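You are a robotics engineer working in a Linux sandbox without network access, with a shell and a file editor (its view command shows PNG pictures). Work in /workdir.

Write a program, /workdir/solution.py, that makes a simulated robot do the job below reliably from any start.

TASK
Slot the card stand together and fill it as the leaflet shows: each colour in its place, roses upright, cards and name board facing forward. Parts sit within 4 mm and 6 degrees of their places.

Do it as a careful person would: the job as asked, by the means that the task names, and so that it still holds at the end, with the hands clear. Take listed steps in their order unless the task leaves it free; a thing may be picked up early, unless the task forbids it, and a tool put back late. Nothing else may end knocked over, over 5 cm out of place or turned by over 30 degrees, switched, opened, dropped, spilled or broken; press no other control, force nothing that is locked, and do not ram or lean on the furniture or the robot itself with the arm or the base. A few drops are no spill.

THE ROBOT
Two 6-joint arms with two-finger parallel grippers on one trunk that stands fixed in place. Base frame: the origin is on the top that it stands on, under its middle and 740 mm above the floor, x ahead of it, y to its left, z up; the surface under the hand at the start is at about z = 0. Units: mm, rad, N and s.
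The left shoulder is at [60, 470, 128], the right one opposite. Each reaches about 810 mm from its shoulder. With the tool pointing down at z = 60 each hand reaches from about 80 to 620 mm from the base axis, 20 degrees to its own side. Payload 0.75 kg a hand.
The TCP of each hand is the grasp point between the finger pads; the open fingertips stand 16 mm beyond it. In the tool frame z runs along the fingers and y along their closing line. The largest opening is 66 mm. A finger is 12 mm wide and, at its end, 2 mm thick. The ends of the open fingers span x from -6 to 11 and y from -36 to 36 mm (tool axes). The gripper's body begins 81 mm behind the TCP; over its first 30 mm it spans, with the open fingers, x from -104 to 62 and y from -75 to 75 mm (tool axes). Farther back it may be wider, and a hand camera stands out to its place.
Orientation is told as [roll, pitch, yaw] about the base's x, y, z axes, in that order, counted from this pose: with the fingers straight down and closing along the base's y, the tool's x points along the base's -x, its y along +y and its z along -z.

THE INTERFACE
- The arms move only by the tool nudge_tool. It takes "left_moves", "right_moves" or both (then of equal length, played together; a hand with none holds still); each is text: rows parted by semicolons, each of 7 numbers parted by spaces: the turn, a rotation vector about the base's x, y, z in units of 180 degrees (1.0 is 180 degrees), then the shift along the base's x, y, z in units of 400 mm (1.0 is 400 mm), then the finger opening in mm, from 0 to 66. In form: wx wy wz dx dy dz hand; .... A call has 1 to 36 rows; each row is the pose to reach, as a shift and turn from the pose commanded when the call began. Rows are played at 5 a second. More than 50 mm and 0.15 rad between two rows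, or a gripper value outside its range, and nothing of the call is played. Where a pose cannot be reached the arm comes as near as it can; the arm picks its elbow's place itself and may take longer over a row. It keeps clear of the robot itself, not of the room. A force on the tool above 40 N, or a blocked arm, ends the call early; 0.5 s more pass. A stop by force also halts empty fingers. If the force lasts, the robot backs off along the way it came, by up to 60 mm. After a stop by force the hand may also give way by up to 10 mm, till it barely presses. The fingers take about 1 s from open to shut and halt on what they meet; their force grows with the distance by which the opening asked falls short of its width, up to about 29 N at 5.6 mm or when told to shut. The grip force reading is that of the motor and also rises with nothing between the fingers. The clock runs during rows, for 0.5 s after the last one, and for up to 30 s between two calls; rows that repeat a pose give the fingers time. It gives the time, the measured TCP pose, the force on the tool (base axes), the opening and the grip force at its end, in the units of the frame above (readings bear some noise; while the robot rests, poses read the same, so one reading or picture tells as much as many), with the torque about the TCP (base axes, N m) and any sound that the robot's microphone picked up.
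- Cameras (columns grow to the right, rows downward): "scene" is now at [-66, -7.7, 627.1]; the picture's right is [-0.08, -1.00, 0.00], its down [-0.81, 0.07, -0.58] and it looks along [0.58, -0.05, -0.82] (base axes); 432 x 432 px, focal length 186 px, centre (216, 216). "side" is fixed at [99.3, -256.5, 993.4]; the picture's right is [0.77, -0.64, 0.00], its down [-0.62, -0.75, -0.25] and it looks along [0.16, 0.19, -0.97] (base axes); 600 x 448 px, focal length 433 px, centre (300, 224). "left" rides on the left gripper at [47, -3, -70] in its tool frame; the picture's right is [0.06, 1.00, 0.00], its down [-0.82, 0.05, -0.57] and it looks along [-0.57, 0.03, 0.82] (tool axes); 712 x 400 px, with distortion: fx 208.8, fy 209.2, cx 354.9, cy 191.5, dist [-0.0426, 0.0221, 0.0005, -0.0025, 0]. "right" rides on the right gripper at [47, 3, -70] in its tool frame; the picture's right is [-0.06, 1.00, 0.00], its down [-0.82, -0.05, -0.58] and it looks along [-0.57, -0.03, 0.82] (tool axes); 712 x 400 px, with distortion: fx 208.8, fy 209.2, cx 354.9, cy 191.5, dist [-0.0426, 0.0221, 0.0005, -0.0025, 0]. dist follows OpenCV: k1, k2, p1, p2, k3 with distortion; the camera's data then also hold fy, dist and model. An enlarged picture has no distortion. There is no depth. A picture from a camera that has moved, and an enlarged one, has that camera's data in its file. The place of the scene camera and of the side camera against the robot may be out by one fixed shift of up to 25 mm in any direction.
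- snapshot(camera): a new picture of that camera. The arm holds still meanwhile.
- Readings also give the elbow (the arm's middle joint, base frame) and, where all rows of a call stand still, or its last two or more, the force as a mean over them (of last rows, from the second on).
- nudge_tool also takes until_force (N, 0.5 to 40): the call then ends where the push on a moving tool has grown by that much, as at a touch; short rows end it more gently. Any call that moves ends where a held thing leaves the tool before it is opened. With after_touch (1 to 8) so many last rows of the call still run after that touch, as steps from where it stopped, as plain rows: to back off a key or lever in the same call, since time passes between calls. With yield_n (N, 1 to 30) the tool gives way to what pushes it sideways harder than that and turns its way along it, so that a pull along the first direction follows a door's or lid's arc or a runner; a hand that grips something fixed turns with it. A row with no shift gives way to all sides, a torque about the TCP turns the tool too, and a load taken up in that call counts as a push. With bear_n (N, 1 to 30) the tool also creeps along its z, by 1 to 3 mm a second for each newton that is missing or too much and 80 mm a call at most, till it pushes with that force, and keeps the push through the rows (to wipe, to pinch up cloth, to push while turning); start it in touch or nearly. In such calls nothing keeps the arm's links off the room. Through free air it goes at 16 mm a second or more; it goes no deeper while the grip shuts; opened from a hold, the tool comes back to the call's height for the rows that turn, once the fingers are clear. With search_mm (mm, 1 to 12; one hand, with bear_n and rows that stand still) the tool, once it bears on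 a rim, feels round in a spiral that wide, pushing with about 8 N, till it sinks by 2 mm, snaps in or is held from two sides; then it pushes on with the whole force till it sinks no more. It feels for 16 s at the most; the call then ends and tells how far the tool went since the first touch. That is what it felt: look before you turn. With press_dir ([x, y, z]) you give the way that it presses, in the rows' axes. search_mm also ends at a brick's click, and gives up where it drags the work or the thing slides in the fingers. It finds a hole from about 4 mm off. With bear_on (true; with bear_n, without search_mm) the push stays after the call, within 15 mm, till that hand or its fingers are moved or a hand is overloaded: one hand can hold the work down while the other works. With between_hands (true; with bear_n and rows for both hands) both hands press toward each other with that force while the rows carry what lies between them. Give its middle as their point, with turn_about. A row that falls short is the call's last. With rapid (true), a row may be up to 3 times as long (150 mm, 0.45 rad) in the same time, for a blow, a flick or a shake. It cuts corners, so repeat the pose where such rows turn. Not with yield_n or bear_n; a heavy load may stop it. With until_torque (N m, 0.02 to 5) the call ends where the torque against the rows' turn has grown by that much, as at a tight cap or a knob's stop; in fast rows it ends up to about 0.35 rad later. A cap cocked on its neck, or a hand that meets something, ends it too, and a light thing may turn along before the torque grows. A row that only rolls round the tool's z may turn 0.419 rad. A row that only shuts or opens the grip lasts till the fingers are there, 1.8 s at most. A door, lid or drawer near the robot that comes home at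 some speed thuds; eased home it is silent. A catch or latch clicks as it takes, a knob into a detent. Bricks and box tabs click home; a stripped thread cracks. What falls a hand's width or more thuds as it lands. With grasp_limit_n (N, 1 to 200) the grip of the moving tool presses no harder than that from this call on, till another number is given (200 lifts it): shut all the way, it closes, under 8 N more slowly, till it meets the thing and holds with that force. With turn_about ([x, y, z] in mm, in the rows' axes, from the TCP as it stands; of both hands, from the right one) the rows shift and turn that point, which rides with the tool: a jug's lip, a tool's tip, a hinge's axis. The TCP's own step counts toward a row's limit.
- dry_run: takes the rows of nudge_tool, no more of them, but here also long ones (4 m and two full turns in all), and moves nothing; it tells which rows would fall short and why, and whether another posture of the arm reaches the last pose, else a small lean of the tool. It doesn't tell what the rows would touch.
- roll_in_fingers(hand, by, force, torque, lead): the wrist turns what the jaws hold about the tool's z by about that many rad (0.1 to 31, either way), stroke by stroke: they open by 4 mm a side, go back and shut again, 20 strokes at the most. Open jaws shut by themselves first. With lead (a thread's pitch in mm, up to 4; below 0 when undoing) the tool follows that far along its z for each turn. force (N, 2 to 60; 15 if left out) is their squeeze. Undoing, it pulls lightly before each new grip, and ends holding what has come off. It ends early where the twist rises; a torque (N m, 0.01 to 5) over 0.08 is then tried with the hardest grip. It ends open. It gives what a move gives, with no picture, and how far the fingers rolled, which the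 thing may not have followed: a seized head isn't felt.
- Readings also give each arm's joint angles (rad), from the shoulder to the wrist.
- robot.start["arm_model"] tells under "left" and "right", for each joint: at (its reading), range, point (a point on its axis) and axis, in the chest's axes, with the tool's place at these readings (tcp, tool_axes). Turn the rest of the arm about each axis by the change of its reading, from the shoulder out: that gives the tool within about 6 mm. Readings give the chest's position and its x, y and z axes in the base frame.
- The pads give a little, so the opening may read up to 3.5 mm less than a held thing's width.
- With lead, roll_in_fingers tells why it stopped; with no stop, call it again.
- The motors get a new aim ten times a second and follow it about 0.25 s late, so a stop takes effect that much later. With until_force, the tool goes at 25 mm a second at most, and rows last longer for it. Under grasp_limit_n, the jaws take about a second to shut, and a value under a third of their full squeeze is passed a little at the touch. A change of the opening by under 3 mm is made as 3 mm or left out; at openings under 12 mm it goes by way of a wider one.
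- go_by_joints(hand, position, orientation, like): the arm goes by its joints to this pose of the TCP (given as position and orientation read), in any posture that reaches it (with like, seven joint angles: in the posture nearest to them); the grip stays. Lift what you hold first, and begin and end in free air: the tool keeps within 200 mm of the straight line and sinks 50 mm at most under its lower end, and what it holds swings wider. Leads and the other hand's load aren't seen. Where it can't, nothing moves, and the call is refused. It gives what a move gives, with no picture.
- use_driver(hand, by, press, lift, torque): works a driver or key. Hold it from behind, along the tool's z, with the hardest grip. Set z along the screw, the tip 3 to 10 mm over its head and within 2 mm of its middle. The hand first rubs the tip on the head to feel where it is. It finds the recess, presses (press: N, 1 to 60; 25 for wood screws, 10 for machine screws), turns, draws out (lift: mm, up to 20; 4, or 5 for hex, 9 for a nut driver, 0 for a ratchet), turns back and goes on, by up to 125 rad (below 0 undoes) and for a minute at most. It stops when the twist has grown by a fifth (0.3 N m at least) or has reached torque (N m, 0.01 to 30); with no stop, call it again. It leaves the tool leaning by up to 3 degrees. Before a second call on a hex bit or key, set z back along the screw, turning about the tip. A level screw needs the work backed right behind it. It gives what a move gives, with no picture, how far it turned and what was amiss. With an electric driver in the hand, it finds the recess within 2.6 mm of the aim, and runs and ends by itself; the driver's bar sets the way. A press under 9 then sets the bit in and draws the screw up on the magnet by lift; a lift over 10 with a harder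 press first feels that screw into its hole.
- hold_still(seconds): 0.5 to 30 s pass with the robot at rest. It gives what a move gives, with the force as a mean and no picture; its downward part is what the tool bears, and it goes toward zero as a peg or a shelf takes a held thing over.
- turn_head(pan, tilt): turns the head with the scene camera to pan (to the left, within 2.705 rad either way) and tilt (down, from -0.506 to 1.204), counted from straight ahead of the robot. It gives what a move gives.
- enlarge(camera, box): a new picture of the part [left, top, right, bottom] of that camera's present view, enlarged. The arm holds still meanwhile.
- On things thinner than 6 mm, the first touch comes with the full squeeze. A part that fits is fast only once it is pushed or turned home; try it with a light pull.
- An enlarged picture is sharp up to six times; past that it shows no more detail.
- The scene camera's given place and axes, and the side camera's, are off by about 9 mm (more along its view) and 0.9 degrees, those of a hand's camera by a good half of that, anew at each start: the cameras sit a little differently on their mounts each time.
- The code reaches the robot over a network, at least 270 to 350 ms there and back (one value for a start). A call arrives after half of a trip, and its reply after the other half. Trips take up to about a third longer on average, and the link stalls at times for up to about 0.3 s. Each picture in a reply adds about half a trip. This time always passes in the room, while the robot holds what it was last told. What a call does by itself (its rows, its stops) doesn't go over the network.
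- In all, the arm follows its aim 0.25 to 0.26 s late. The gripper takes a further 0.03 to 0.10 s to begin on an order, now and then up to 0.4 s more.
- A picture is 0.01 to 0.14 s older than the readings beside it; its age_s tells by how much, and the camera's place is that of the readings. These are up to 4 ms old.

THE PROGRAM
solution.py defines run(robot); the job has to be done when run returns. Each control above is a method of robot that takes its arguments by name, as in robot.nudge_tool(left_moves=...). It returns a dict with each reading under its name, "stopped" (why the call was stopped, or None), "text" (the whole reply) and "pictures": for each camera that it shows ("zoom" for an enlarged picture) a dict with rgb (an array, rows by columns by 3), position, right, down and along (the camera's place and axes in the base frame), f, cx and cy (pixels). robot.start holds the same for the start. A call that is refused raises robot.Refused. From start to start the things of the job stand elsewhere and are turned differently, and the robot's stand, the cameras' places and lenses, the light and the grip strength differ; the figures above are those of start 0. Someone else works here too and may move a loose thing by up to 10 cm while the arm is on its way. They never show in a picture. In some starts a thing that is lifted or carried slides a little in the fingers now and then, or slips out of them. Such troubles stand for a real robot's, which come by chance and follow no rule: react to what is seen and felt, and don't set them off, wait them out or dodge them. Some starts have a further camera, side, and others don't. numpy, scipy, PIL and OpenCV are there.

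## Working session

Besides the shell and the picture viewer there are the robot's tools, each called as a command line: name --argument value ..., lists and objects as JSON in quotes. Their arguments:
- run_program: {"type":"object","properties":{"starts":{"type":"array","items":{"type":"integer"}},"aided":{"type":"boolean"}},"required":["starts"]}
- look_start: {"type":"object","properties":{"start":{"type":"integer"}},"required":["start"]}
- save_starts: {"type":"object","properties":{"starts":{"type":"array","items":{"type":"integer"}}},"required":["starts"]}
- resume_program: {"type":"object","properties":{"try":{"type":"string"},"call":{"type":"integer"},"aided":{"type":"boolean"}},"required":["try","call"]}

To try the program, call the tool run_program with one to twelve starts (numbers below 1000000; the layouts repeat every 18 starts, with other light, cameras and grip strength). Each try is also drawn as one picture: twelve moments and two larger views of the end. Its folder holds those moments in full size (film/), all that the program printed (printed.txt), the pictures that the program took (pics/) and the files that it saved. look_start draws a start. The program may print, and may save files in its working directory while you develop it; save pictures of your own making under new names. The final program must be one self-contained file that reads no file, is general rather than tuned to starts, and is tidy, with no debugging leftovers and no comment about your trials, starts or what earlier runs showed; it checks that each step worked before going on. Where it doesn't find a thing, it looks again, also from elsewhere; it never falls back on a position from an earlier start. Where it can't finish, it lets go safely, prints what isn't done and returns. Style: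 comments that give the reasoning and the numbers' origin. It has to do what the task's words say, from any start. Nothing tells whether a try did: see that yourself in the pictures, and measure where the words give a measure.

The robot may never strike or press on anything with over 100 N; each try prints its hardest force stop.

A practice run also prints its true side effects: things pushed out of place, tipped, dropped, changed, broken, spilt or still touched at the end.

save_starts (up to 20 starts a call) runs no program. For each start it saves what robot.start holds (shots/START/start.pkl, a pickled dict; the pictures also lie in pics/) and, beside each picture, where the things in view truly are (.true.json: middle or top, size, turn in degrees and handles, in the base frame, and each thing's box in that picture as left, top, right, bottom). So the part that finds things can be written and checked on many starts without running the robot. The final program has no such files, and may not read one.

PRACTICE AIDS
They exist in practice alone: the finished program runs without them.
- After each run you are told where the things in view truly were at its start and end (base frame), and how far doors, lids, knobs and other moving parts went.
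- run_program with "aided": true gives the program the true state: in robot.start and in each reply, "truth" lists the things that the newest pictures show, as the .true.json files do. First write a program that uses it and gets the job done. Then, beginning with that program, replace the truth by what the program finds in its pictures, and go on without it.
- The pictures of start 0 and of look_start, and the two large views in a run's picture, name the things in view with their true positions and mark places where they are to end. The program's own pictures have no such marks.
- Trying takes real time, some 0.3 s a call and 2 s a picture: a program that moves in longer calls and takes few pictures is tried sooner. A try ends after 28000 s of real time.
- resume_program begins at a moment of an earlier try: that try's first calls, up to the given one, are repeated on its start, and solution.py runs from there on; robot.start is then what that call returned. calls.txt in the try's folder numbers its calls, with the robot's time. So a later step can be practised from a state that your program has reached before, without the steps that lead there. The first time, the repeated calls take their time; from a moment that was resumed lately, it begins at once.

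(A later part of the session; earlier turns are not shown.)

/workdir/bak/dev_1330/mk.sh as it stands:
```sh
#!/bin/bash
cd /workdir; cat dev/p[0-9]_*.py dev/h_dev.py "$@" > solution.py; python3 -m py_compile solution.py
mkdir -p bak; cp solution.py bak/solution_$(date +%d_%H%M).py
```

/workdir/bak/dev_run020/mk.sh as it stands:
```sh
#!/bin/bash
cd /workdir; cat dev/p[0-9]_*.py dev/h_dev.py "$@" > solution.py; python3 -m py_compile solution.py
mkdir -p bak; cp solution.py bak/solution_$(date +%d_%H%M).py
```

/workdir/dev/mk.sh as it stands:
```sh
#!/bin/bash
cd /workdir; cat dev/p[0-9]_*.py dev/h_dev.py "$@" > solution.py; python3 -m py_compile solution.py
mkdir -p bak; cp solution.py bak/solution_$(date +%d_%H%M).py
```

```bash
cd /workdir; dev/mk.sh; cat dev/p7_job.py | sed -n 1,380p
```

```text
# ----------------------------------------------------------------------------
# The job
# ----------------------------------------------------------------------------

# The leaflet's steps 6 to 8, as seen from the front: the back row first, left before right.
CARD_ORDER = ("purple", "red", "blue", "green", "pink", "yellow")
# Where the panels' seats put the bottoms of the crosspieces: (y, z) in the frame of the base.
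RAIL_AT, BOARD_AT = (54.4, 94), (-59, 20)
LEDGES_AT = {"front": (-36.2, 23), "middle": (-3.6, 53), "back": (29.0, 83)}
LEAN_PIVOT = pose((0, -13, 7))      # a leaning ledge rests on the front ends of its notches


def seats_of(kit):
    """The leaflet's steps."""
    panels = [Seat(f"{name} panel", kit.panels, [], pose((x, 0, PANEL_FOOT)), (13,), early=1.5)
              for name, x in (("left", -PANEL_X), ("right", PANEL_X))]
    # The rail passes the posts' tops, then its notches go over the seats.
    rail = Seat("back rail", [kit.rail], panels, pose((0, *RAIL_AT)), (30, 14))
    # A ledge comes in from the front until it touches the tall posts behind it, which line it
    # up with the posts in front; then its notches go over the seats.
    ledges = [Seat(f"{name} ledge", kit.ledges, panels, pose((0, *at)), (15, 7), bias=0.8, entry=(0, -12, 46))
              for name, at in LEDGES_AT.items()]
    # Upright, the finger behind the back ledge would not fit in front of the rail.
    ledges[2].lean, ledges[2].early, ledges[2].bias = 7 * DEG, 3.5, 0.3
    # The finger behind the board meets the front ledge if it goes all the way down.
    board = Seat("name board", [kit.board], panels, pose((0, *BOARD_AT)), (18, 6), early=2.5)
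    places = [(ledge, x) for ledge in ledges[::-1] for x in (-CARD_X, CARD_X)]
    cards = [Seat(f"{colour} card", [card for card in kit.cards if card.name == colour], [ledge],
                  ledge.local @ pose((x, 0, LEDGE.high[2] - CARD_DEPTH)), (CARD_DEPTH,), early=4)
             for colour, (ledge, x) in zip(CARD_ORDER, places)]
    return [*panels, rail, *ledges, board, *cards]


class Failed(Exception):
    """A step did not work out."""


class Job:
    def __init__(self, robot):
        self.cell = Cell(robot)
        self.model, self.arms = self.cell.model, self.cell.arms
        self.kit = Finder(self.cell)
        self.base = self.kit.base
        self.planner = Planner(self.cell, self.kit.things)
        self.prints = dict.fromkeys([*self.kit.cards, self.kit.board], 0.0)
        self.seats = []
        self.setbacks = 0       # in the step at hand
        self.doubtful = {}      # parts that have to be sought, with where each was last known

    # ---- getting about and looking ----

    def go(self, arm, goal):
        """Travel to a posture; the other arm makes way if it has to."""
        try:
            path = self.planner.route(arm, goal)
        except Blocked:
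            other = self.cell.other(arm)
            self.cell.travel(other, self.planner.route(other, parked(other)))
            path = self.planner.route(arm, goal)
        self.cell.travel(arm, path)

    def make_way(self, arm, tools):
        """Send the other arm off if it is empty and near where this one is about to work."""
        other = self.cell.other(arm)
        bulk = other.bulk(other.wanted[None], WIDEST)[0]
        if other.held is None and self.planner.room(arm, arm.posture(np.array(tools)), WIDEST, bulk, arm.load).min() < 20:
            self.go(other, parked(other))

    def park(self):
        for arm in self.arms:
            self.go(arm, parked(arm))

    def fit(self, views, bodies, tag=''):
        quality = self.model.fit(views, bodies)
        for view in views:  #DEV
            n = draw(self.model, view, bodies, tag + '_' + view.camera.name)  #DEV
        say(' fit', n, tag, ' '.join('%s %.2f/%d' % (b.name[:6], *q) for b, q in quality.items() if q[1] > 0))  #DEV
        return quality

    def look_from(self, arm, centre, elevation, heading=None, distances=(300, 380)):
        """Turn a hand's camera on a point, at about this angle to the vertical, and along this
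        heading or else away from the shoulder. Tells whether there was a place to look from."""
        # Until its errors are known, the hand may be 30 mm from where it is read.
        postures = self.planner.viewpoints(arm, centre, distances, 45)
        heading = unit((centre - arm.shoulder[:3, 3] if heading is None else heading) * [1, 1, 0])
        wish = np.sin(elevation * DEG) * heading - np.cos(elevation * DEG) * UP
        if len(postures):
            tools = arm.chain(postures)[-1]
            self.go(arm, postures[(tools[:, :3, 2] @ wish - 0.1 * abs(postures[:, 5])).argmax()])
        return len(postures) > 0

    # ---- the survey ----

    def search(self):
        """Find what stands on the table with the scene camera, and failing that with the
        hands' cameras. Gives the things that are not found."""
        self.park()
        # Six overlapping tiles enlarge the workplace about 2.5 times.
        tiles = [box(*xs, *ys, 0, 40) for xs in ((-80, 320), (260, 680)) for ys in ((-620, -150), (-230, 230), (150, 560))]
        views, missing = [self.cell.picture(self.cell.scene, tile) for tile in tiles], self.kit.roots
        for _ in range(2):
            missing = [root for root in missing if not self.kit.locate(root, views, self.doubtful)]
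        self.read_prints(views)
        for x, arm in itertools.product((330, 170), self.arms):
            if missing and arm.held is None:
                centre = np.array([x, 200 * arm.side, 80])
                self.look_from(arm, centre, 15)
                views = [self.cell.picture(arm.camera, box(-size, size, -size, size, -80, 0) + centre) for size in (400, 170)]
                missing = [root for root in missing if not self.kit.locate(root, views, self.doubtful)]
                self.go(arm, parked(arm))
        return missing

    def read_prints(self, views):
        """Gather what shows of the cards' and the board's faces; the side with the print counts as the front."""
        for part in self.prints:
            self.prints[part] += sum(self.kit.read_print(view, part) for view in views if not part.fallen)
            if self.prints[part] < 0:
                self.prints[part] *= -1
                self.model.turn_round(part)

    def find_front(self, part):
        """Look at a card or the board from either side until it is clear which has the print."""
        for arm, side in sorted(itertools.product(self.arms, (1, -1)), key=lambda view: np.linalg.norm(
                (view[0].shoulder - part.world @ pose((0, -200 * view[1], 0)))[:3, 3])):
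            if (self.prints.get(part, 1) < 0.7 and arm.held is None
                    and self.look_from(arm, part.corners.mean(0), 40, side * part.world[:3, 1], (200, 280, 360))):
                views = [self.cell.picture(arm.camera, points) for points in (None, part.corners)]
                self.fit_part(views, part, self.near(part), 'front')
                self.read_prints(views)
        if self.prints.get(part, 1) < 0.3:
            raise Failed(f"the front of the {part.name} does not show")

    def fit_fingers(self, arm):
        """The fingers show how the camera sits on its hand. Tells whether both were found. They are so
        close that they may be far off in the picture, so the fit starts from several places."""
        def trial(shift):
            arm.camera.local = arm.camera.local @ pose(shift)
            return min(share for share, _ in self.fit([view], arm.fingers, 'fingers').values())

        view, before = self.cell.picture(arm.camera), self.model.state()
        shifts = [(x, 0, z) for x in (0, -6, 6) for z in (0, -9, 9)]
        found = self.model.best_of((functools.partial(trial, shift) for shift in shifts), 0.55) > 0.42
        if not found:
            self.model.restore(before)
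        return found

    def calibrate(self, arm):
        """Learn an arm's errors from what its own camera sees in three postures."""
        near = self.kit.cards if arm is self.cell.left else [*self.kit.ledges, self.kit.board]
        bodies, fingers = [body for body in self.kit.things if body is not self.kit.leaflet], []
        for things, elevation in ((near, 15), (near, 55), ([self.base], 35)):
            points = np.concatenate([thing.corners for thing in things])
            self.look_from(arm, points.mean(0), elevation)
            if self.fit_fingers(arm):
                fingers = arm.fingers
            views = [self.cell.picture(arm.camera), self.cell.picture(arm.camera, points)]
            self.fit(views, bodies + fingers, 'cal')
            self.read_prints(views)
        say(arm.name, arm.zero_errors / DEG, tw(inv(arm.shoulder) @ arm.mount.local), tw(inv(arm.lens) @ arm.camera.local))  #DEV
        self.go(arm, parked(arm))
        if not fingers:
            raise Failed(f"the {arm.name} hand's camera does not show its fingers")

    # ---- planning ----

    def place_of(self, seat):
        """Where a seat truly is: its supports have some play."""
        nominal = self.base.world @ seat.local
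        if not seat.supports:
            return nominal
        feet = seat.parts[0].kind.feet
        moves = np.array([apply(inv(nominal) @ support.part.world @ inv(support.local) @ seat.local, foot) - foot
                          for support, foot in zip(itertools.cycle(seat.supports), feet)])
        return nominal @ flat(*moves[:, :2].mean(0), (moves[1, 1] - moves[0, 1]) / np.ptp(feet[:, 0]))

    def target(self, seat):
        """The pose that a part is aimed at."""
        return self.place_of(seat) @ LEAN_PIVOT @ pose((0, seat.bias, 0), (seat.lean, 0, 0)) @ inv(LEAN_PIVOT)

    def spare(self, seat):
        """The parts that are still to be had for a seat."""
        return [part for part in seat.parts if all(part is not other.part for other in self.seats)]

    def choose(self, seat):
        return self.planner.choose(seat, self.target(seat), self.spare(seat))

    def rehearse(self):
        """What speaks against building the stand on the base as it now counts."""
        state, total = self.model.state(), 0.0
        for seat in self.seats:
            try:
                plan = self.choose(seat)
                total, seat.part = total + plan.cost, plan.part
                say('  plan', seat.name, describe(plan))  #DEV
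            except Blocked:
                say('  plan', seat.name, 'BLOCKED')  #DEV
                total, seat.part = total + 100, self.spare(seat)[0]
            seat.part.parent, seat.part.local = self.base, seat.local
        for seat in self.seats:
            seat.part = None
        self.model.restore(state)
        return total

    def choose_front(self):
        """The base is the same from both sides. The front that faces the robot is the easier to see."""
        costs = []
        for _ in range(2):
            costs.append(self.rehearse() - 4 * self.base.world[:3, 1] @ unit(self.base.world[:3, 3]))
            self.model.turn_round(self.base)
        say('fronts', costs)  #DEV
        if costs[1] < costs[0]:
            self.model.turn_round(self.base)

    # ---- taking ----

    def holder_of(self, part):
        return next((arm for arm in self.arms if part.parent is arm.hand), None)

    def rehang(self, part, parent, local):
        if not part.fallen and not self.holder_of(part):
            part.home = part.parent, part.local
        self.model.reset(part, parent, local, spread(0, 0))

    def loosen_grip(self, arm, sigma):
        """Allow for the held part having moved between the pads; sigma is in tool axes."""
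        self.model.loosen(arm.held, sigma, inv(arm.held.local) @ pose(TIP))

    def near(self, part):
        """The bodies that show where a part is: itself, what it rests on, and their neighbours."""
        bodies = [body for body in self.kit.things if body is not self.kit.leaflet]
        return [body for body in bodies if np.linalg.norm((body.world - part.world)[:3, 3]) < 160]

    def unsettle(self, bodies):
        """Allow for things having been nudged, as they are when a neighbour is taken."""
        for body in bodies:
            if self.holder_of(body):
                self.loosen_grip(self.holder_of(body), spread((2, 0.1, 2), (0.2, 2, 0.2)))
            elif body.parent:
                self.model.loosen(body, body.kind.play)
            else:
                self.model.loosen(body, spread((2.5, 2.5, body.fallen), (body.fallen, body.fallen, 1.2)),
                                  inv(body.world) @ pose(body.middle))

    def fit_part(self, views, part, others, tag=''):
        """Fit a part and other bodies. Where the part matches poorly, the fit starts again from
        other guesses: a held part may have slid down or swung between the pads, a standing one leans."""
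        model, bodies = self.model, [part, *(body for body in others if body is not part)]
        holder, guesses = self.holder_of(part), [part.local]
        if holder:
            down = holder.hand.world[2, :3] * [-1, 0, -1]
            guesses += [pose(TIP + down * slide, (0, swing * DEG, 0)) @ pose(-TIP) @ part.local for slide, swing in
                        ((0, 0), (9, 0), (18, 0), (27, 0), (36, 0), (4, 20), (4, -20), (4, 40), (4, -40))]
        elif part.parent:
            guesses += [inv(part.parent.world) @ part.tipped(lean * part.kind.tip) for lean in (1, 0, -1)]
        before, best = model.state(), None
        for rank, guess in enumerate(guesses + [part.local] * (4 - len(guesses))):
            model.restore(before)
            part.local = guess
            if rank and holder:
                self.loosen_grip(holder, spread((5, 0.1, 5), (0.5, 6, 0.3)))
            quality = model.fit(views, bodies, [bodies, [part]])
            # The further a guess is from what was expected, the more it has to gain.
            score = quality[part][0] - 0.03 * min(rank, 5)
            if best is None or score > best[0]:
                best = score, quality, model.state(), rank
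            if best[0] > (0.78 if rank < 1 or not holder else 0.45):
                break
        model.restore(best[2])
        for view in views:  #DEV
            n = draw(self.model, view, bodies, tag + '_' + view.camera.name)  #DEV
        say(' fit', n, tag, 'rank%d' % best[3], ' '.join('%s %.2f/%d' % (b.name[:6], *q) for b, q in best[1].items() if q[1] > 0 or b is part))  #DEV
        return best[1]

    def confirm(self, arm, part, tag=''):
        """Look at a part with the hand that is to take it; it has to be about where it is expected."""
        before, held = self.model.state(), self.holder_of(part)
        group = [part] if held else self.kit.group(part.chain()[-1])
        views = [self.cell.picture(arm.camera, points) for points in (None, part.corners)]
        quality = self.fit_part(views, part, self.near(part), tag)
        # A thing that was moved along its length still matches in part. After a fresh search, less will do.
        least = 0.5 if self.setbacks or held or part.fallen else 0.75 if part.parent is None else 0.62
        if quality[part][0] < 0.4 or matching(quality, [body for body in group if body in quality]) < least:
            self.model.restore(before)
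            self.miss(part, "is not where it was")

    def grasp(self, arm, part, grasp):
        """Close a hand on a part, wherever that is: at rest or in the other hand."""
        cell = self.cell

        def goal():
            return grasp.on(part)

        self.make_way(arm, [backed(goal(), APPROACH), goal(), shifted(goal(), UP * part.kind.rise)])
        arm.opening = grasp.opening
        self.go(arm, arm.posture(backed(goal(), APPROACH)))
        expected = goal()
        self.unsettle(self.near(part))
        self.confirm(arm, part, 'pre')
        say(' moved', tw(inv(expected) @ goal()))  #DEV
        if np.linalg.norm((goal() - expected)[:3, 3]) > 4:
            cell.line(arm, backed(goal(), APPROACH))
        cell.line(arm, backed(goal(), DIP))
        arm.learn_sag(0.7)
        self.confirm(arm, part, 'close')
        tips = TIP + np.outer((-20, 20), (1, 0, 0))
        for count in range(3):
            free = cell.settle(arm, [backed(goal(), far) for far in (DIP, 0, -DIP)], tips, 1.2)
            self.unsettle([part])
            self.confirm(arm, part, 'at')
            say(' grasp miss', tw(pose(-TIP) @ inv(goal()) @ arm.hand.world @ pose(TIP)))  #DEV
            if np.linalg.norm(apply(goal(), tips) - apply(arm.hand.world, tips), axis=1).max() < 2.8 + count:
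                break
            if not free:
                arm.learn_sag(0.4)
        else:
            self.miss(part, "does not come between the fingers")
        cell.grip(arm, 0)
        say(' width', arm.width)  #DEV
        # The pads give by up to 3.5 mm.
        if not max(grasp.width - 3.5, EMPTY) < arm.width < grasp.width + 1.5:
            self.miss(part, "has not been gripped")
        # The pads centre and square the part; where it lies along them stays as it was seen.
        off = twist(pose(-TIP) @ inv(arm.hand.world) @ goal() @ pose(TIP)) * [1, 0, 1, 0, 1, 0]
        self.rehang(part, arm.hand, pose(TIP) @ pose(off[:3], off[3:]) @ pose(-TIP) @ inv(grasp.tool))
        arm.held = part
        self.loosen_grip(arm, spread((1, 0.4, 1), (1, 1.5, 0.7)))

    def take(self, arm, part, grasp):
        self.grasp(arm, part, grasp)
        self.cell.slide(arm, UP * part.kind.rise, 8)
        self.fit_part([self.cell.picture(arm.camera, part.corners)], part, [], 'held')
        say(' in hand', tw(pose(-TIP) @ part.local @ grasp.tool @ pose(TIP)), arm.width)  #DEV
        HOOK(self, 'lifted', arm)  #DEV

    def let_go(self, arm):
        arm.held = None
        self.cell.grip(arm, release_width(arm.width + 1))
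        self.cell.line(arm, backed(arm.chain(arm.wanted)[-1], APPROACH), 8)

    def fetch(self, plan):
        """Take the part, and pass it on if the plan says so."""
        arm, part = plan.arm, plan.part
        if arm.held is None:
            self.take(arm, part, plan.grasp)
        if plan.regrasp is not None:
            self.go(arm, arm.posture(plan.meeting @ plan.grasp.tool))
            self.grasp(self.cell.other(arm), part, plan.regrasp)
            self.let_go(arm)
        if plan.turned:
            self.model.turn_round(part)

    # ---- placing ----

    def misses(self, seat, part):
        """How far the part's feet are from where they belong: two rows of x, y, z in the seat's axes."""
        feet = part.kind.feet
        return apply(inv(self.place_of(seat)), apply(part.world, feet) - apply(self.target(seat), feet)
                     + self.place_of(seat)[:3, 3])

    def watch(self, arm, seat, points):
        """Bring the other hand's camera to where it best tells whether the part is lined up."""
        model, observer, part = self.model, self.cell.other(arm), arm.held
        stand, state = self.kit.group(self.base), model.state()
        target = self.target(seat)
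        tools = np.array([target, seat.arrival(target)]) @ inv(part.local)
        course = arm.posture(np.r_[tools, backed(tools[:1], APPROACH)])
        postures = self.planner.viewpoints(observer, points.mean(0), (190, 260), 22,
                                           arm.bulk(course, part.kind.opening, arm.load))
        arm.set_links(arm.posture(seat.raised(target, seat.hover) @ inv(part.local)))
        self.loosen_grip(arm, spread(2, 2))
        for camera in (arm.camera, self.cell.scene):
            model.covariance = model.foreseen(self.cell.lenses[camera].zoomed(points), [part, *stand], 3)
        rows = model.motion(seat.supports[0].part if seat.supports else self.base, part)
        feet = np.concatenate([np.c_[np.eye(3), np.cross(foot, np.eye(3))] for foot in part.kind.feet]) @ rows
        costs = []
        for angles in postures[self.planner.random.permutation(len(postures))[:40]]:
            observer.set_links(angles)
            left = model.foreseen(self.cell.lenses[observer.camera].zoomed(points), [part, *stand], 1.5)
```

```bash
cd /workdir; cat dev/p7_job.py | sed -n 380,720p; cat dev/h_dev.py dev/x_drop.py
```

```text
            left = model.foreseen(self.cell.lenses[observer.camera].zoomed(points), [part, *stand], 1.5)
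            costs.append((np.sqrt(np.trace(feet @ left @ feet.T)), len(costs), angles))
        model.restore(state)
        say(' watch', len(postures), np.round([cost[0] for cost in sorted(costs)[::6]], 2))  #DEV
        for _, _, angles in sorted(costs)[:5]:
            try:
                observer.opening = WIDEST
                self.cell.travel(observer, self.planner.route(observer, angles))
                return [observer.camera]
            except Blocked:
                continue
        return []

    def place(self, arm, seat):
        cell, part, kind, stand = self.cell, arm.held, arm.held.kind, self.kit.group(self.base)
        points = np.concatenate([apply(seat.raised(self.target(seat), height), kind.shape.corners)
                                 for height in (0, seat.hover)])
        points[:, 2] = np.minimum(points[:, 2], self.target(seat)[2, 3] + seat.hover + 35)
        drift = np.zeros((2, 2))    # how far each foot has been seen to stray on the way down

        def line_up(back, tolerance):
            aim = flat(*-drift.mean(0), (kind.feet[1] @ [[0, -1], [1, 0], [0, 0]]) @ (drift[1] - drift[0])
                       / (2 * kind.feet[1] @ kind.feet[1]))
            target = self.target(seat) @ aim
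            poses = [seat.raised(target, *at) for at in ((seat.hover, back + DIP), (seat.hover, back), (seat.gates[-1],))]
            cell.settle(arm, poses @ inv(part.local), apply(part.local, kind.feet), tolerance)

        def look(tag):
            self.loosen_grip(arm, spread((0.7, 0.1, 1), (0.3, 1, 0.2)))
            self.model.loosen(self.base, spread((0.5, 0.5, 0), (0, 0, 0.3)))
            for support in seat.supports:
                self.model.loosen(support.part, spread((0.2, 0.3, 0.2), 0.2))
            views = [cell.picture(camera, points) for camera in cameras]
            quality = self.fit_part(views, part, stand, tag)
            say('  misses', self.misses(seat, part).ravel(), 'tilt', tw(inv(self.target(seat)) @ part.world)[3:], 'in hand', tw(pose(-TIP) @ part.local @ inv(first) @ pose(TIP)),  #DEV
                'base', tw(self.base.world)[[0, 1, 5]], 'F', arm.force, arm.width)  #DEV
            self.check_stand(quality)
            if quality[part][0] < 0.33:
                self.miss(part, "is not seen in the fingers")
            return views

        def lower(height):
            cell.slide(arm, UP * (height - self.misses(seat, part)[:, 2].mean()), 4, may_turn=False)

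        def passed(gate):
            return self.misses(seat, part)[:, 2].max() < gate - 1.2

        first = part.local  #DEV
        tools = np.array([seat.arrival(self.target(seat)), self.target(seat)]) @ inv(part.local)
        self.make_way(arm, [*tools, backed(tools[1], APPROACH)])
        self.go(arm, arm.posture(tools[0]))
        HOOK(self, 'arrived', arm)  #DEV
        cameras = [*self.watch(arm, seat, points), arm.camera, cell.scene]
        self.loosen_grip(arm, spread((2, 0.1, 2), (0.2, 2, 0.2)))
        self.model.loosen(self.base, spread((1, 1, 0), (0, 0, 0.5)))
        self.read_prints(look('above'))
        if abs(self.misses(seat, part)[:, :2]).max() > 40:
            raise Failed(f"the {seat.name} is not held as it should be")
        line_up(9, 2)
        for attempt in range(10):
            look('near')
            line_up(0, 0.5)
            start = self.misses(seat, part)[:, :2]
            say('  start', self.misses(seat, part).ravel())  #DEV
            for gate in seat.gates:
                lower(max(gate - 4, seat.early))
                if not passed(gate):
                    say('  push', self.misses(seat, part).ravel())  #DEV
                    cell.slide(arm, -3 * UP, may_turn=False)
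                look('gate%d' % gate)
                if not passed(gate):
                    say(' CAUGHT', seat.name, gate)  #DEV
                    drift += 0.7 * np.clip(self.misses(seat, part)[:, :2] - start - drift, -1.5, 1.5)
                    # A part that has tilted is wedged, and would take a panel up with it.
                    height = self.misses(seat, part)[:, 2].max() + 1
                    if np.ptp(self.misses(seat, part)[:, 2]) > 2:
                        cell.line(arm, seat.raised(self.target(seat), height) @ inv(part.local), 4)
                    cell.slide(arm, UP * (seat.hover - self.misses(seat, part)[:, 2].mean() + 5), 5)
                    cell.line(arm, seat.raised(self.target(seat), seat.hover, 12) @ inv(part.local))
                    break
            else:
                break
        else:
            raise Failed(f"the {seat.name} would not go in")
        if self.misses(seat, part)[:, 2].mean() > seat.early + 1:
            lower(seat.early)
        say('  end', self.misses(seat, part).ravel())  #DEV
        self.model.reset(part, self.base, inv(self.base.world) @ self.place_of(seat), spread((1, 1, 2), (3, 1.5, 1)))
        self.doubtful[part] = part.middle
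        self.let_go(arm)
        self.model.loosen(self.base, spread((1, 1, 0), (0, 0, 0.5)))
        for support in seat.supports:
            self.model.loosen(support.part, spread((0.3, 0.5, 0.5), 0.5))
        quality = self.fit_part([cell.picture(camera, part.corners) for camera in cameras], part, stand, 'done')
        say('PLACED', seat.name, 'attempts', attempt + 1, tw(inv(seat.local) @ part.local), quality[part])  #DEV
        if quality[part][0] < 0.45 or not self.seated(seat, part):
            self.miss(part, "does not sit right")
        del self.doubtful[part]
        seat.part = part

    def seated(self, seat, part):
        """The task allows 4 mm and 6 degrees; the pictures tell to within about 1 mm."""
        feet = apply(inv(self.place_of(seat)) @ part.world, part.kind.feet) - part.kind.feet
        return np.linalg.norm(feet, axis=1).max() < 3 and angle_between(self.base.world @ seat.local, part.world) < 5.5 * DEG

    def check_stand(self, quality):
        """A part that is in full view shows more than a seventh of its edges, however faint they are."""
        if matching(quality, self.kit.group(self.base)) < 0.5:
            raise Failed("the stand is not where it was")
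        for seat in self.seats:
            if seat.part and quality[seat.part][1] > 45 and quality[seat.part][0] < 0.15:
                self.miss(seat.part, "has left its place")

    def fill(self, seat):
        """One step of the leaflet, from wherever an earlier go at it has left the part."""
        holder, parts = self.cell.holder, self.spare(seat)
        if holder and holder.held not in parts:
            self.set_down(holder)
        part = holder.held if holder else max(parts, key=lambda part: part.fallen)
        if part.fallen:
            self.pick_up(part)
        self.find_front(part)
        for _ in range(4):
            plan = self.choose(seat)
            say('=====', seat.name, describe(plan), time.process_time())  #DEV
            self.fetch(plan)
            if plan.final:
                seat.parts = [plan.part]
                return self.place(self.cell.holder, seat)
        raise Failed(f"the {seat.name} cannot be got the right way up")

    # ---- setbacks ----

    def miss(self, part, words):
        self.doubtful[part] = part.middle
        raise Failed(f"the {part.name} {words}")

    def lose(self, part):
        say('LOST', part.name, tw(part.world))  #DEV
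        self.doubtful.setdefault(part, part.middle)
        self.rehang(part, None, AWAY)
        part.fallen = True

    def withdraw(self, arm):
        """Get a hand out from among the things: straight up with a load, back along the fingers without."""
        for each in self.arms:
            if each.held and each.held.parent is each.hand and each.width < EMPTY:
                self.lose(each.held)
            if each.held and each.held.parent is not each.hand:
                each.held = None
        if arm.held is None:
            self.cell.grip(arm, min(max(arm.opening, arm.width + 8), WIDEST))
        if self.planner.room(arm, arm.angles[None], arm.width, self.planner.surroundings(arm), arm.load)[0] < MARGIN:
            tool = arm.chain(arm.wanted)[-1]
            ways = np.array([shifted(tool, UP * far) if arm.held else backed(tool, far) for far in (APPROACH, 45, 20)])
            for goal in ways[slack(arm.posture(ways)) > -0.05][:1]:
                self.cell.line(arm, goal, 8)

    def views_of(self, points, elevation):
        """Pictures of some points from the scene camera and from each free hand."""
        free = [arm for arm in self.arms if arm.held is None and self.look_from(arm, points.mean(0), elevation)]
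        return [self.cell.picture(camera, points) for camera in (self.cell.scene, *(arm.camera for arm in free))]

    def seek(self, part, seat):
        """Find a part that is in doubt. It may be where it stood last, or in its seat;
        else it has fallen, and lies any way round."""
        model, centre = self.model, self.doubtful[part] * [1, 1, 0]
        others = [thing for thing in self.kit.things if thing not in (part, self.kit.leaflet) and not is_away(thing)]

        def fitted(parent, local, sigma):
            model.reset(part, parent, local, sigma, pose(part.shape.middle))
            return matching(self.fit_part(views, part, [], 'seek'), [part], 12)

        self.lose(part)
        for reach, elevation in ((100, 25), (100, 50), (220, 35), (450, 15)):
            views = self.views_of(box(-1, 1, -1, 1, 0, 1) * (reach + 50, reach + 50, 100) + centre, elevation)
            self.fit(views, others, 'stock')
            lost = model.state()
            if model.best_of(functools.partial(fitted, *place, part.kind.play + spread(1.5, 1))
                             for place in (part.home, (self.base, seat.local))) > 0.62:
                part.fallen = False
                return
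            model.restore(lost)
            guesses = resting_poses(model, views, part, self.planner.obstacles(part), centre, reach, 6)
            if model.best_of(functools.partial(fitted, None, guess, spread(4, 4)) for guess in guesses) > 0.3:
                views = self.views_of(part.corners, 35)
                model.loosen(part, spread(2, 2), pose(part.shape.middle))
                if self.kit.orient(views, part) > 0.55:
                    say('FOUND', part.name, part.middle, part.world[:3, :3].ravel())  #DEV
                    return
            self.lose(part)
        raise Failed(f"the {part.name} is not to be found")

    def find_edge(self):
        """Where the blue table gives way to the grey floor behind the robot."""
        self.park()
        strip = np.moveaxis(np.mgrid[-220:0, -300:301:20, 0:1][..., 0], 0, -1)
        view = self.cell.picture(self.cell.scene, strip.reshape(-1, 3))
        seen = view.colours(view.pixels(strip))
        blueness = np.median(seen[..., 2] / (seen[..., 0] + 1), axis=1)
        steps = blueness[8:] - blueness[:-8]
        say('EDGE', strip[steps.argmax() + 4, 0, 0], steps.max())  #DEV
        if steps.max() < 0.1:
            raise Failed("the table's edge does not show")
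        self.planner.edge = strip[steps.argmax() + 4, 0, 0]

    def drag(self, part):
        if part.shape is CARD:
            self.find_edge()
        arm, tools = self.planner.dragging(part)
        say('===== drag', part.name, arm.name, tools[0, :3, 2], tools[:, :2, 3].round().tolist())  #DEV
        self.make_way(arm, tools)
        arm.opening = 0
        self.go(arm, arm.posture(backed(tools[0], APPROACH)))
        self.cell.line(arm, backed(tools[0], DIP))
        arm.learn_sag(0.7)
        self.doubtful[part] = part.middle + (tools[-1] - tools[0])[:3, 3]
        # At 1.8 N/mm, the arm presses with about 8 N.
        tools = [backed(tools[0], DIP), *shifted(tools, -4.5 * UP), shifted(tools[-1], 45 * UP)]
        self.cell.follow(arm, arm.posture(np.array([tool for a, b in zip(tools, tools[1:]) for tool in spaced(a, b, 7, 0.1)])))
        raise Failed(f"the {part.name} had to be drawn out")

    def pick_up(self, part):
        """Take a fallen part, and turn it to the scene camera until it is clear which way round it is."""
        if not self.holder_of(part):
            arm, grasp = self.planner.rescue(part) or self.drag(part)
            say('===== rescue', part.name, arm.name, grasp.width, apply(grasp.tool, TIP), grasp.tool[:3, 2])  #DEV
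            self.take(arm, part, grasp)
        arm = self.holder_of(part)
        self.go(self.cell.other(arm), parked(self.cell.other(arm)))
        for _ in range(3):
            self.go(arm, self.planner.display(arm))
            views = [self.cell.picture(camera, part.corners) for camera in (self.cell.scene, arm.camera)]
            self.unsettle([part])
            self.fit_part(views, part, [], 'shown')
            self.unsettle([part])
            share = self.kit.orient(views, part)
            say('SHOWN', share, part.world[:3, :3].ravel())  #DEV
            # A plain back does not tell which way up the print is.
            if share > 0.5 and (part not in self.prints or (inv(part.world) @ self.cell.scene.world)[1, 3] < 0):
                part.fallen = False
                return
        raise Failed(f"it does not show which way round the {part.name} is")

    def set_down(self, arm):
        part, tool = arm.held, self.planner.free_spot(arm)
        self.go(arm, arm.posture(shifted(tool, UP * 50)))
        self.cell.line(arm, tool, 8)
        self.lose(part)
        self.let_go(arm)
        raise Failed(f"the {part.name} had to be put down")

    def recover(self):
        """Draw back, and see afresh where everything is."""
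        for arm in sorted(self.arms, key=lambda arm: arm.held is not None):
            self.withdraw(arm)
        if not self.seats:
            return
        for root in self.search():
            if isinstance(root, Part):
                self.doubtful.setdefault(root, root.middle)
        for part in list(self.doubtful):
            seat = min((seat for seat in self.seats if part in seat.parts and seat.part in (part, None)),
                       key=lambda seat: seat.part is None)
            if self.holder_of(part):
                part.fallen |= self.setbacks > 2
            else:
                self.seek(part, seat)
                bears = any(other.part and seat in other.supports for other in self.seats)
                standing = part.parent is self.base and all(support.part for support in seat.supports)
                seat.part = part if standing and (bears or self.seated(seat, part)) else None
            del self.doubtful[part]

    # ---- the whole ----

    def prepare(self):
        missing = self.search()
        if missing:
            raise Failed("not found: " + ", ".join(root.name for root in missing))
        self.planner.mark_neighbours()
        for arm in self.arms:
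            self.calibrate(arm)
        say(np.round(list(self.prints.values()), 1))  #DEV
        self.seats = seats_of(self.kit)
        self.choose_front()

    def step(self):
        """Do the next thing, and tell whether that was the last."""
        holder, empty = self.cell.holder, [seat for seat in self.seats if seat.part is None]
        if not self.seats:
            self.prepare()
        elif empty:
            # A part that is in hand goes in before an earlier step is put right, if it can.
            self.fill(min(empty, key=lambda seat: not (holder and holder.held in seat.parts
                                                       and all(support.part for support in seat.supports))))
        else:
            self.park()
            stand = self.kit.group(self.base)
            self.check_stand(self.fit([self.cell.picture(self.cell.scene, np.concatenate([body.corners for body in stand]))],
                                      stand, 'final'))
            return True
        return False

    def work(self):
        # 13 steps leave room for as many setbacks again and more.
        for _ in range(40):
            try:
                checkpoint(self, str(sum(seat.part is not None for seat in self.seats)))  #DEV
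                if self.setbacks:
                    self.recover()
                if self.step():
                    return
                self.setbacks = 0
            except (Failed, Stopped, Blocked) as trouble:
                say('SETBACK', repr(trouble))  #DEV
                print("Setback:", trouble)
                self.setbacks += 1
                if self.setbacks > 7:
                    break
        self.give_up()

    def give_up(self):
        for action in (*(functools.partial(self.withdraw, arm) for arm in self.arms),
                       lambda: self.cell.holder and self.set_down(self.cell.holder), self.park):
            with contextlib.suppress(Failed, Stopped, Blocked):
                action()
        print("Not done:", ", ".join(seat.name for seat in self.seats if seat.part is None)
              or ("the last check" if self.seats else "any of the steps"))


def run(robot):
    Job(robot).work()

# ---- dev helpers
import re,pickle,time,os,sys
np.set_printoptions(suppress=True,linewidth=250,precision=2)
LOG=open('log.txt','w')
def say(*a): print(*a,file=LOG,flush=True)
def tw(p): t=twist(p);return np.r_[t[:3],t[3:]/DEG].round(2)
def dg(t): return np.r_[t[:3],t[3:]/DEG].round(2)
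COUNT=[0]
def draw(model,view,bodies,tag=''):
    im=view.rgb[...,::-1].copy();im=(255*(im/255.)**.8).astype('u1')
    s=model.samples(view,bodies,spacing=8,most=16) if bodies else []
    if len(s):
        p,q=edge_candidates(view,s,5);o,m=nearest(p,q,np.zeros(len(s)),1.0)
        for u,k in zip(s.pixel,m): cv2.circle(im,tuple((u*8).round().astype(int)),7,(0,255,0) if k>.2 else (0,0,255),-1,cv2.LINE_AA,3)
    os.makedirs('fit',exist_ok=True);COUNT[0]+=1;cv2.imwrite('fit/%03d_%s.jpg'%(COUNT[0],tag.replace(' ','_')),im,[cv2.IMWRITE_JPEG_QUALITY,88]);return COUNT[0]
def scene_from_truth(m,truth):
    fl=spread([1,1,0],[0,0,.7]);B={};th={}
    for t in truth: th.setdefault(t['name'],[]).append(t)
    F=lambda t,z=0:flat(t['centre'][0],t['centre'][1],t['yaw']*DEG,z)
    def add(n,par,loc,sh,col,sg): B[n]=m.add((Part if isinstance(sh,Kind) else Frame)(n,par,loc,sh,col),sg);return B[n]
    b=F(th['card stand base'][0])
    if -b[:2,1]@[-.7,1]<0: b=b@flat(0,0,np.pi)
    add('base',None,b,BASE,DARK_WOOD,fl)
    ps=th['stepped side panel'];c=np.mean([p['centre'] for p in ps],0)
    pb=add('pb',None,flat(c[0],c[1],ps[0]['yaw']*DEG),PANEL_BLOCK,DARK_WOOD,fl)
    kit={'panels':[add('panel%d'%k,pb,pose((x,0,5)),PANEL_KIND,PALE_WOOD,spread([.4,1,0],[0,.3,.3])) for k,x in enumerate((22,-22))]}
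    kit['ledges']=[add('ledge%d'%k,None,F(t),LEDGE_KIND,PALE_WOOD,fl) for k,t in enumerate(th['card ledge'])]
    c=np.mean([th['name board'][0]['centre'],th['back rail'][0]['centre']],0)
    bb=add('bb',None,flat(c[0],c[1],th['name board'][0]['yaw']*DEG),BOARD_BLOCK,DARK_WOOD,fl)
    kit['board']=[add('board',bb,pose((0,-21,5)),BOARD_KIND,TEAL,spread([1,.4,0],[.5,0,.3]))]
    kit['rail']=[add('rail',bb,pose((0,21,5)),RAIL_KIND,PALE_WOOD,spread([1,.4,0],[.5,0,.3]))]
    cs=th['greeting card'];yw=cs[0]['yaw']*DEG;c=np.mean([p['centre'] for p in cs],0)
    cb=add('cb',None,flat(c[0],c[1],yw)@pose((0,-.8,0)),CARD_BLOCK,DARK_WOOD,fl)
    for (x,y),c in zip([(x,y) for y in(-60,0,60) for x in(-54,54)],['purple','blue','red','pink','yellow','green']):
        kit[c]=[add(c,cb,pose((x,y,5)),CARD_KIND,CARD_COLOURS[c],spread([1,.5,0],[3,0,.3]))]
    return B,kit
def describe(p):
    def d(g):
        al=np.array(p.part.kind.along);tip=apply(g,TIP);return '%d/%d/%d'%(round(tip@al),round(tip[2]),round(np.degrees(np.arcsin(-g[:3,2]@al))))
    return '%s %.1f %s'%(p.arm.name[0],p.cost,d(p.grasp.tool))+('s' if p.grasp.slant else '')+('' if p.regrasp is None else '>'+d(p.regrasp.tool)+'@'+str(p.meeting[:3,3].astype(int)))+('' if p.final else ' partial')
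class Counted:
    def __init__(s,robot,n=0): s.robot,s.n,s.start=robot,n,robot.start;s.t=0
    def __getattr__(s,name):
        f=getattr(s.robot,name)
        if name=='Refused': return f
        def g(**k):
            s.n+=1;r=f(**k);s.t=r.get('time',s.t)
            for line in r.get('text','').split('\n'):
                if line and not re.match(r'(time|left|right)(_[a-z_ ]+)?:|chest |head pan|(left|right) joints allow|stops so far|stopped in',line) and name!='enlarge': say('TEXT',s.n,line[:200])
            return r
        return g
def _names(): return {id(v):k for k,v in globals().items() if isinstance(v,(type,Shape,Kind))and getattr(v,'__module__',None)==Shape.__module__}
def checkpoint(job,tag):
    names=_names();robot=job.cell.robot
    class P(pickle.Pickler):
        def persistent_id(s,o): return 'ROBOT' if o is robot else names.get(id(o))
    os.makedirs('state',exist_ok=True);P(open('state/%03d_%s.pkl'%(robot.n,tag.replace(' ','_')),'wb')).dump((job,COUNT[0]))
    say('CHECKPOINT',robot.n,tag,'t',robot.t,'wall',int(time.time()-T0))
def unpickle(path,robot=None):
    class U(pickle.Unpickler):
        def persistent_load(s,k): return robot if k=='ROBOT' else globals()[k]
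    job,COUNT[0]=U(open(path,'rb')).load();return job
T0=time.time();RESUME=None
def HOOK(job,when,arm): pass
def run(robot):
    import traceback
    try:
        if RESUME: unpickle(RESUME,Counted(robot,int(os.path.basename(RESUME).split('_')[0]))).work()
        else: Job(Counted(robot)).work()
    except Exception as e:
        say(traceback.format_exc());print('CRASH',repr(e)[:200])
    else: print('DONE')
    say('END wall',int(time.time()-T0))

# ---- dev: deliberate drops, to practise the recovery
DROPS={};RNG=None;KINDS=['panel','back rail','ledge','name board'];PER=2
_travel=Cell.travel
def travel(self,arm,path):
    global RNG
    if RNG is None:
        RNG=np.random.default_rng(int(abs(self.robot.start['left_position'][0]*10)+abs(self.robot.start['right_position'][1]*100)))
        for k in RNG.permutation(KINDS)[:PER]: DROPS[str(k)]=RNG.uniform(.25,1)
        DROPS['card']=RNG.uniform(.15,.85);say('DROPS',DROPS)
    name=arm.held and ('card' if arm.held.shape is CARD else arm.held.name)
    if name not in DROPS or self.other(arm).held: return _travel(self,arm,path)
    share=DROPS.pop(name);path=np.array(path);ln=np.r_[0,np.linalg.norm(np.diff(path,axis=0)*LEVERS,axis=1).cumsum()];at=share*ln[-1]
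    _travel(self,arm,[*path[ln<at],np.array([np.interp(at,ln,c) for c in path.T])])
    say('DROP',name,tw(arm.held.world));print('DROP',name,arm.held.middle.round())
    self.grip(arm,min(arm.width+10,66));self.grip(arm,0);self.grip(arm,0)
Cell.travel=travel
_enl=Cell.picture
_seek=Job.seek
def seek(self,part,seat):
    try: _seek(self,part,seat)
    finally:
        r=self.cell.robot.enlarge(camera='scene',box=[0,0,432,432]);key={'panel':'stepped side panel','ledge':'card ledge'}.get(part.name,'greeting card' if part.shape is CARD else part.name)
        ts=[t for t in r.get('truth') or [] if t['name']==key]
        say('SEEK',part.name,'fallen',part.fallen,part.middle,'TRUTH',[{k:v for k,v in t.items() if k not in('name','box')} for t in sorted(ts,key=lambda t:np.linalg.norm(t['centre']-part.middle))[:1]])
Job.seek=seek
_fill=Job.fill
def fill(self,seat):
    if RNG is not None and not DROPS and not self.cell.holder and not any(p.fallen for p in self.kit.things) and not self.setbacks: raise SystemError('enough')
    _fill(self,seat)
Job.fill=fill
```

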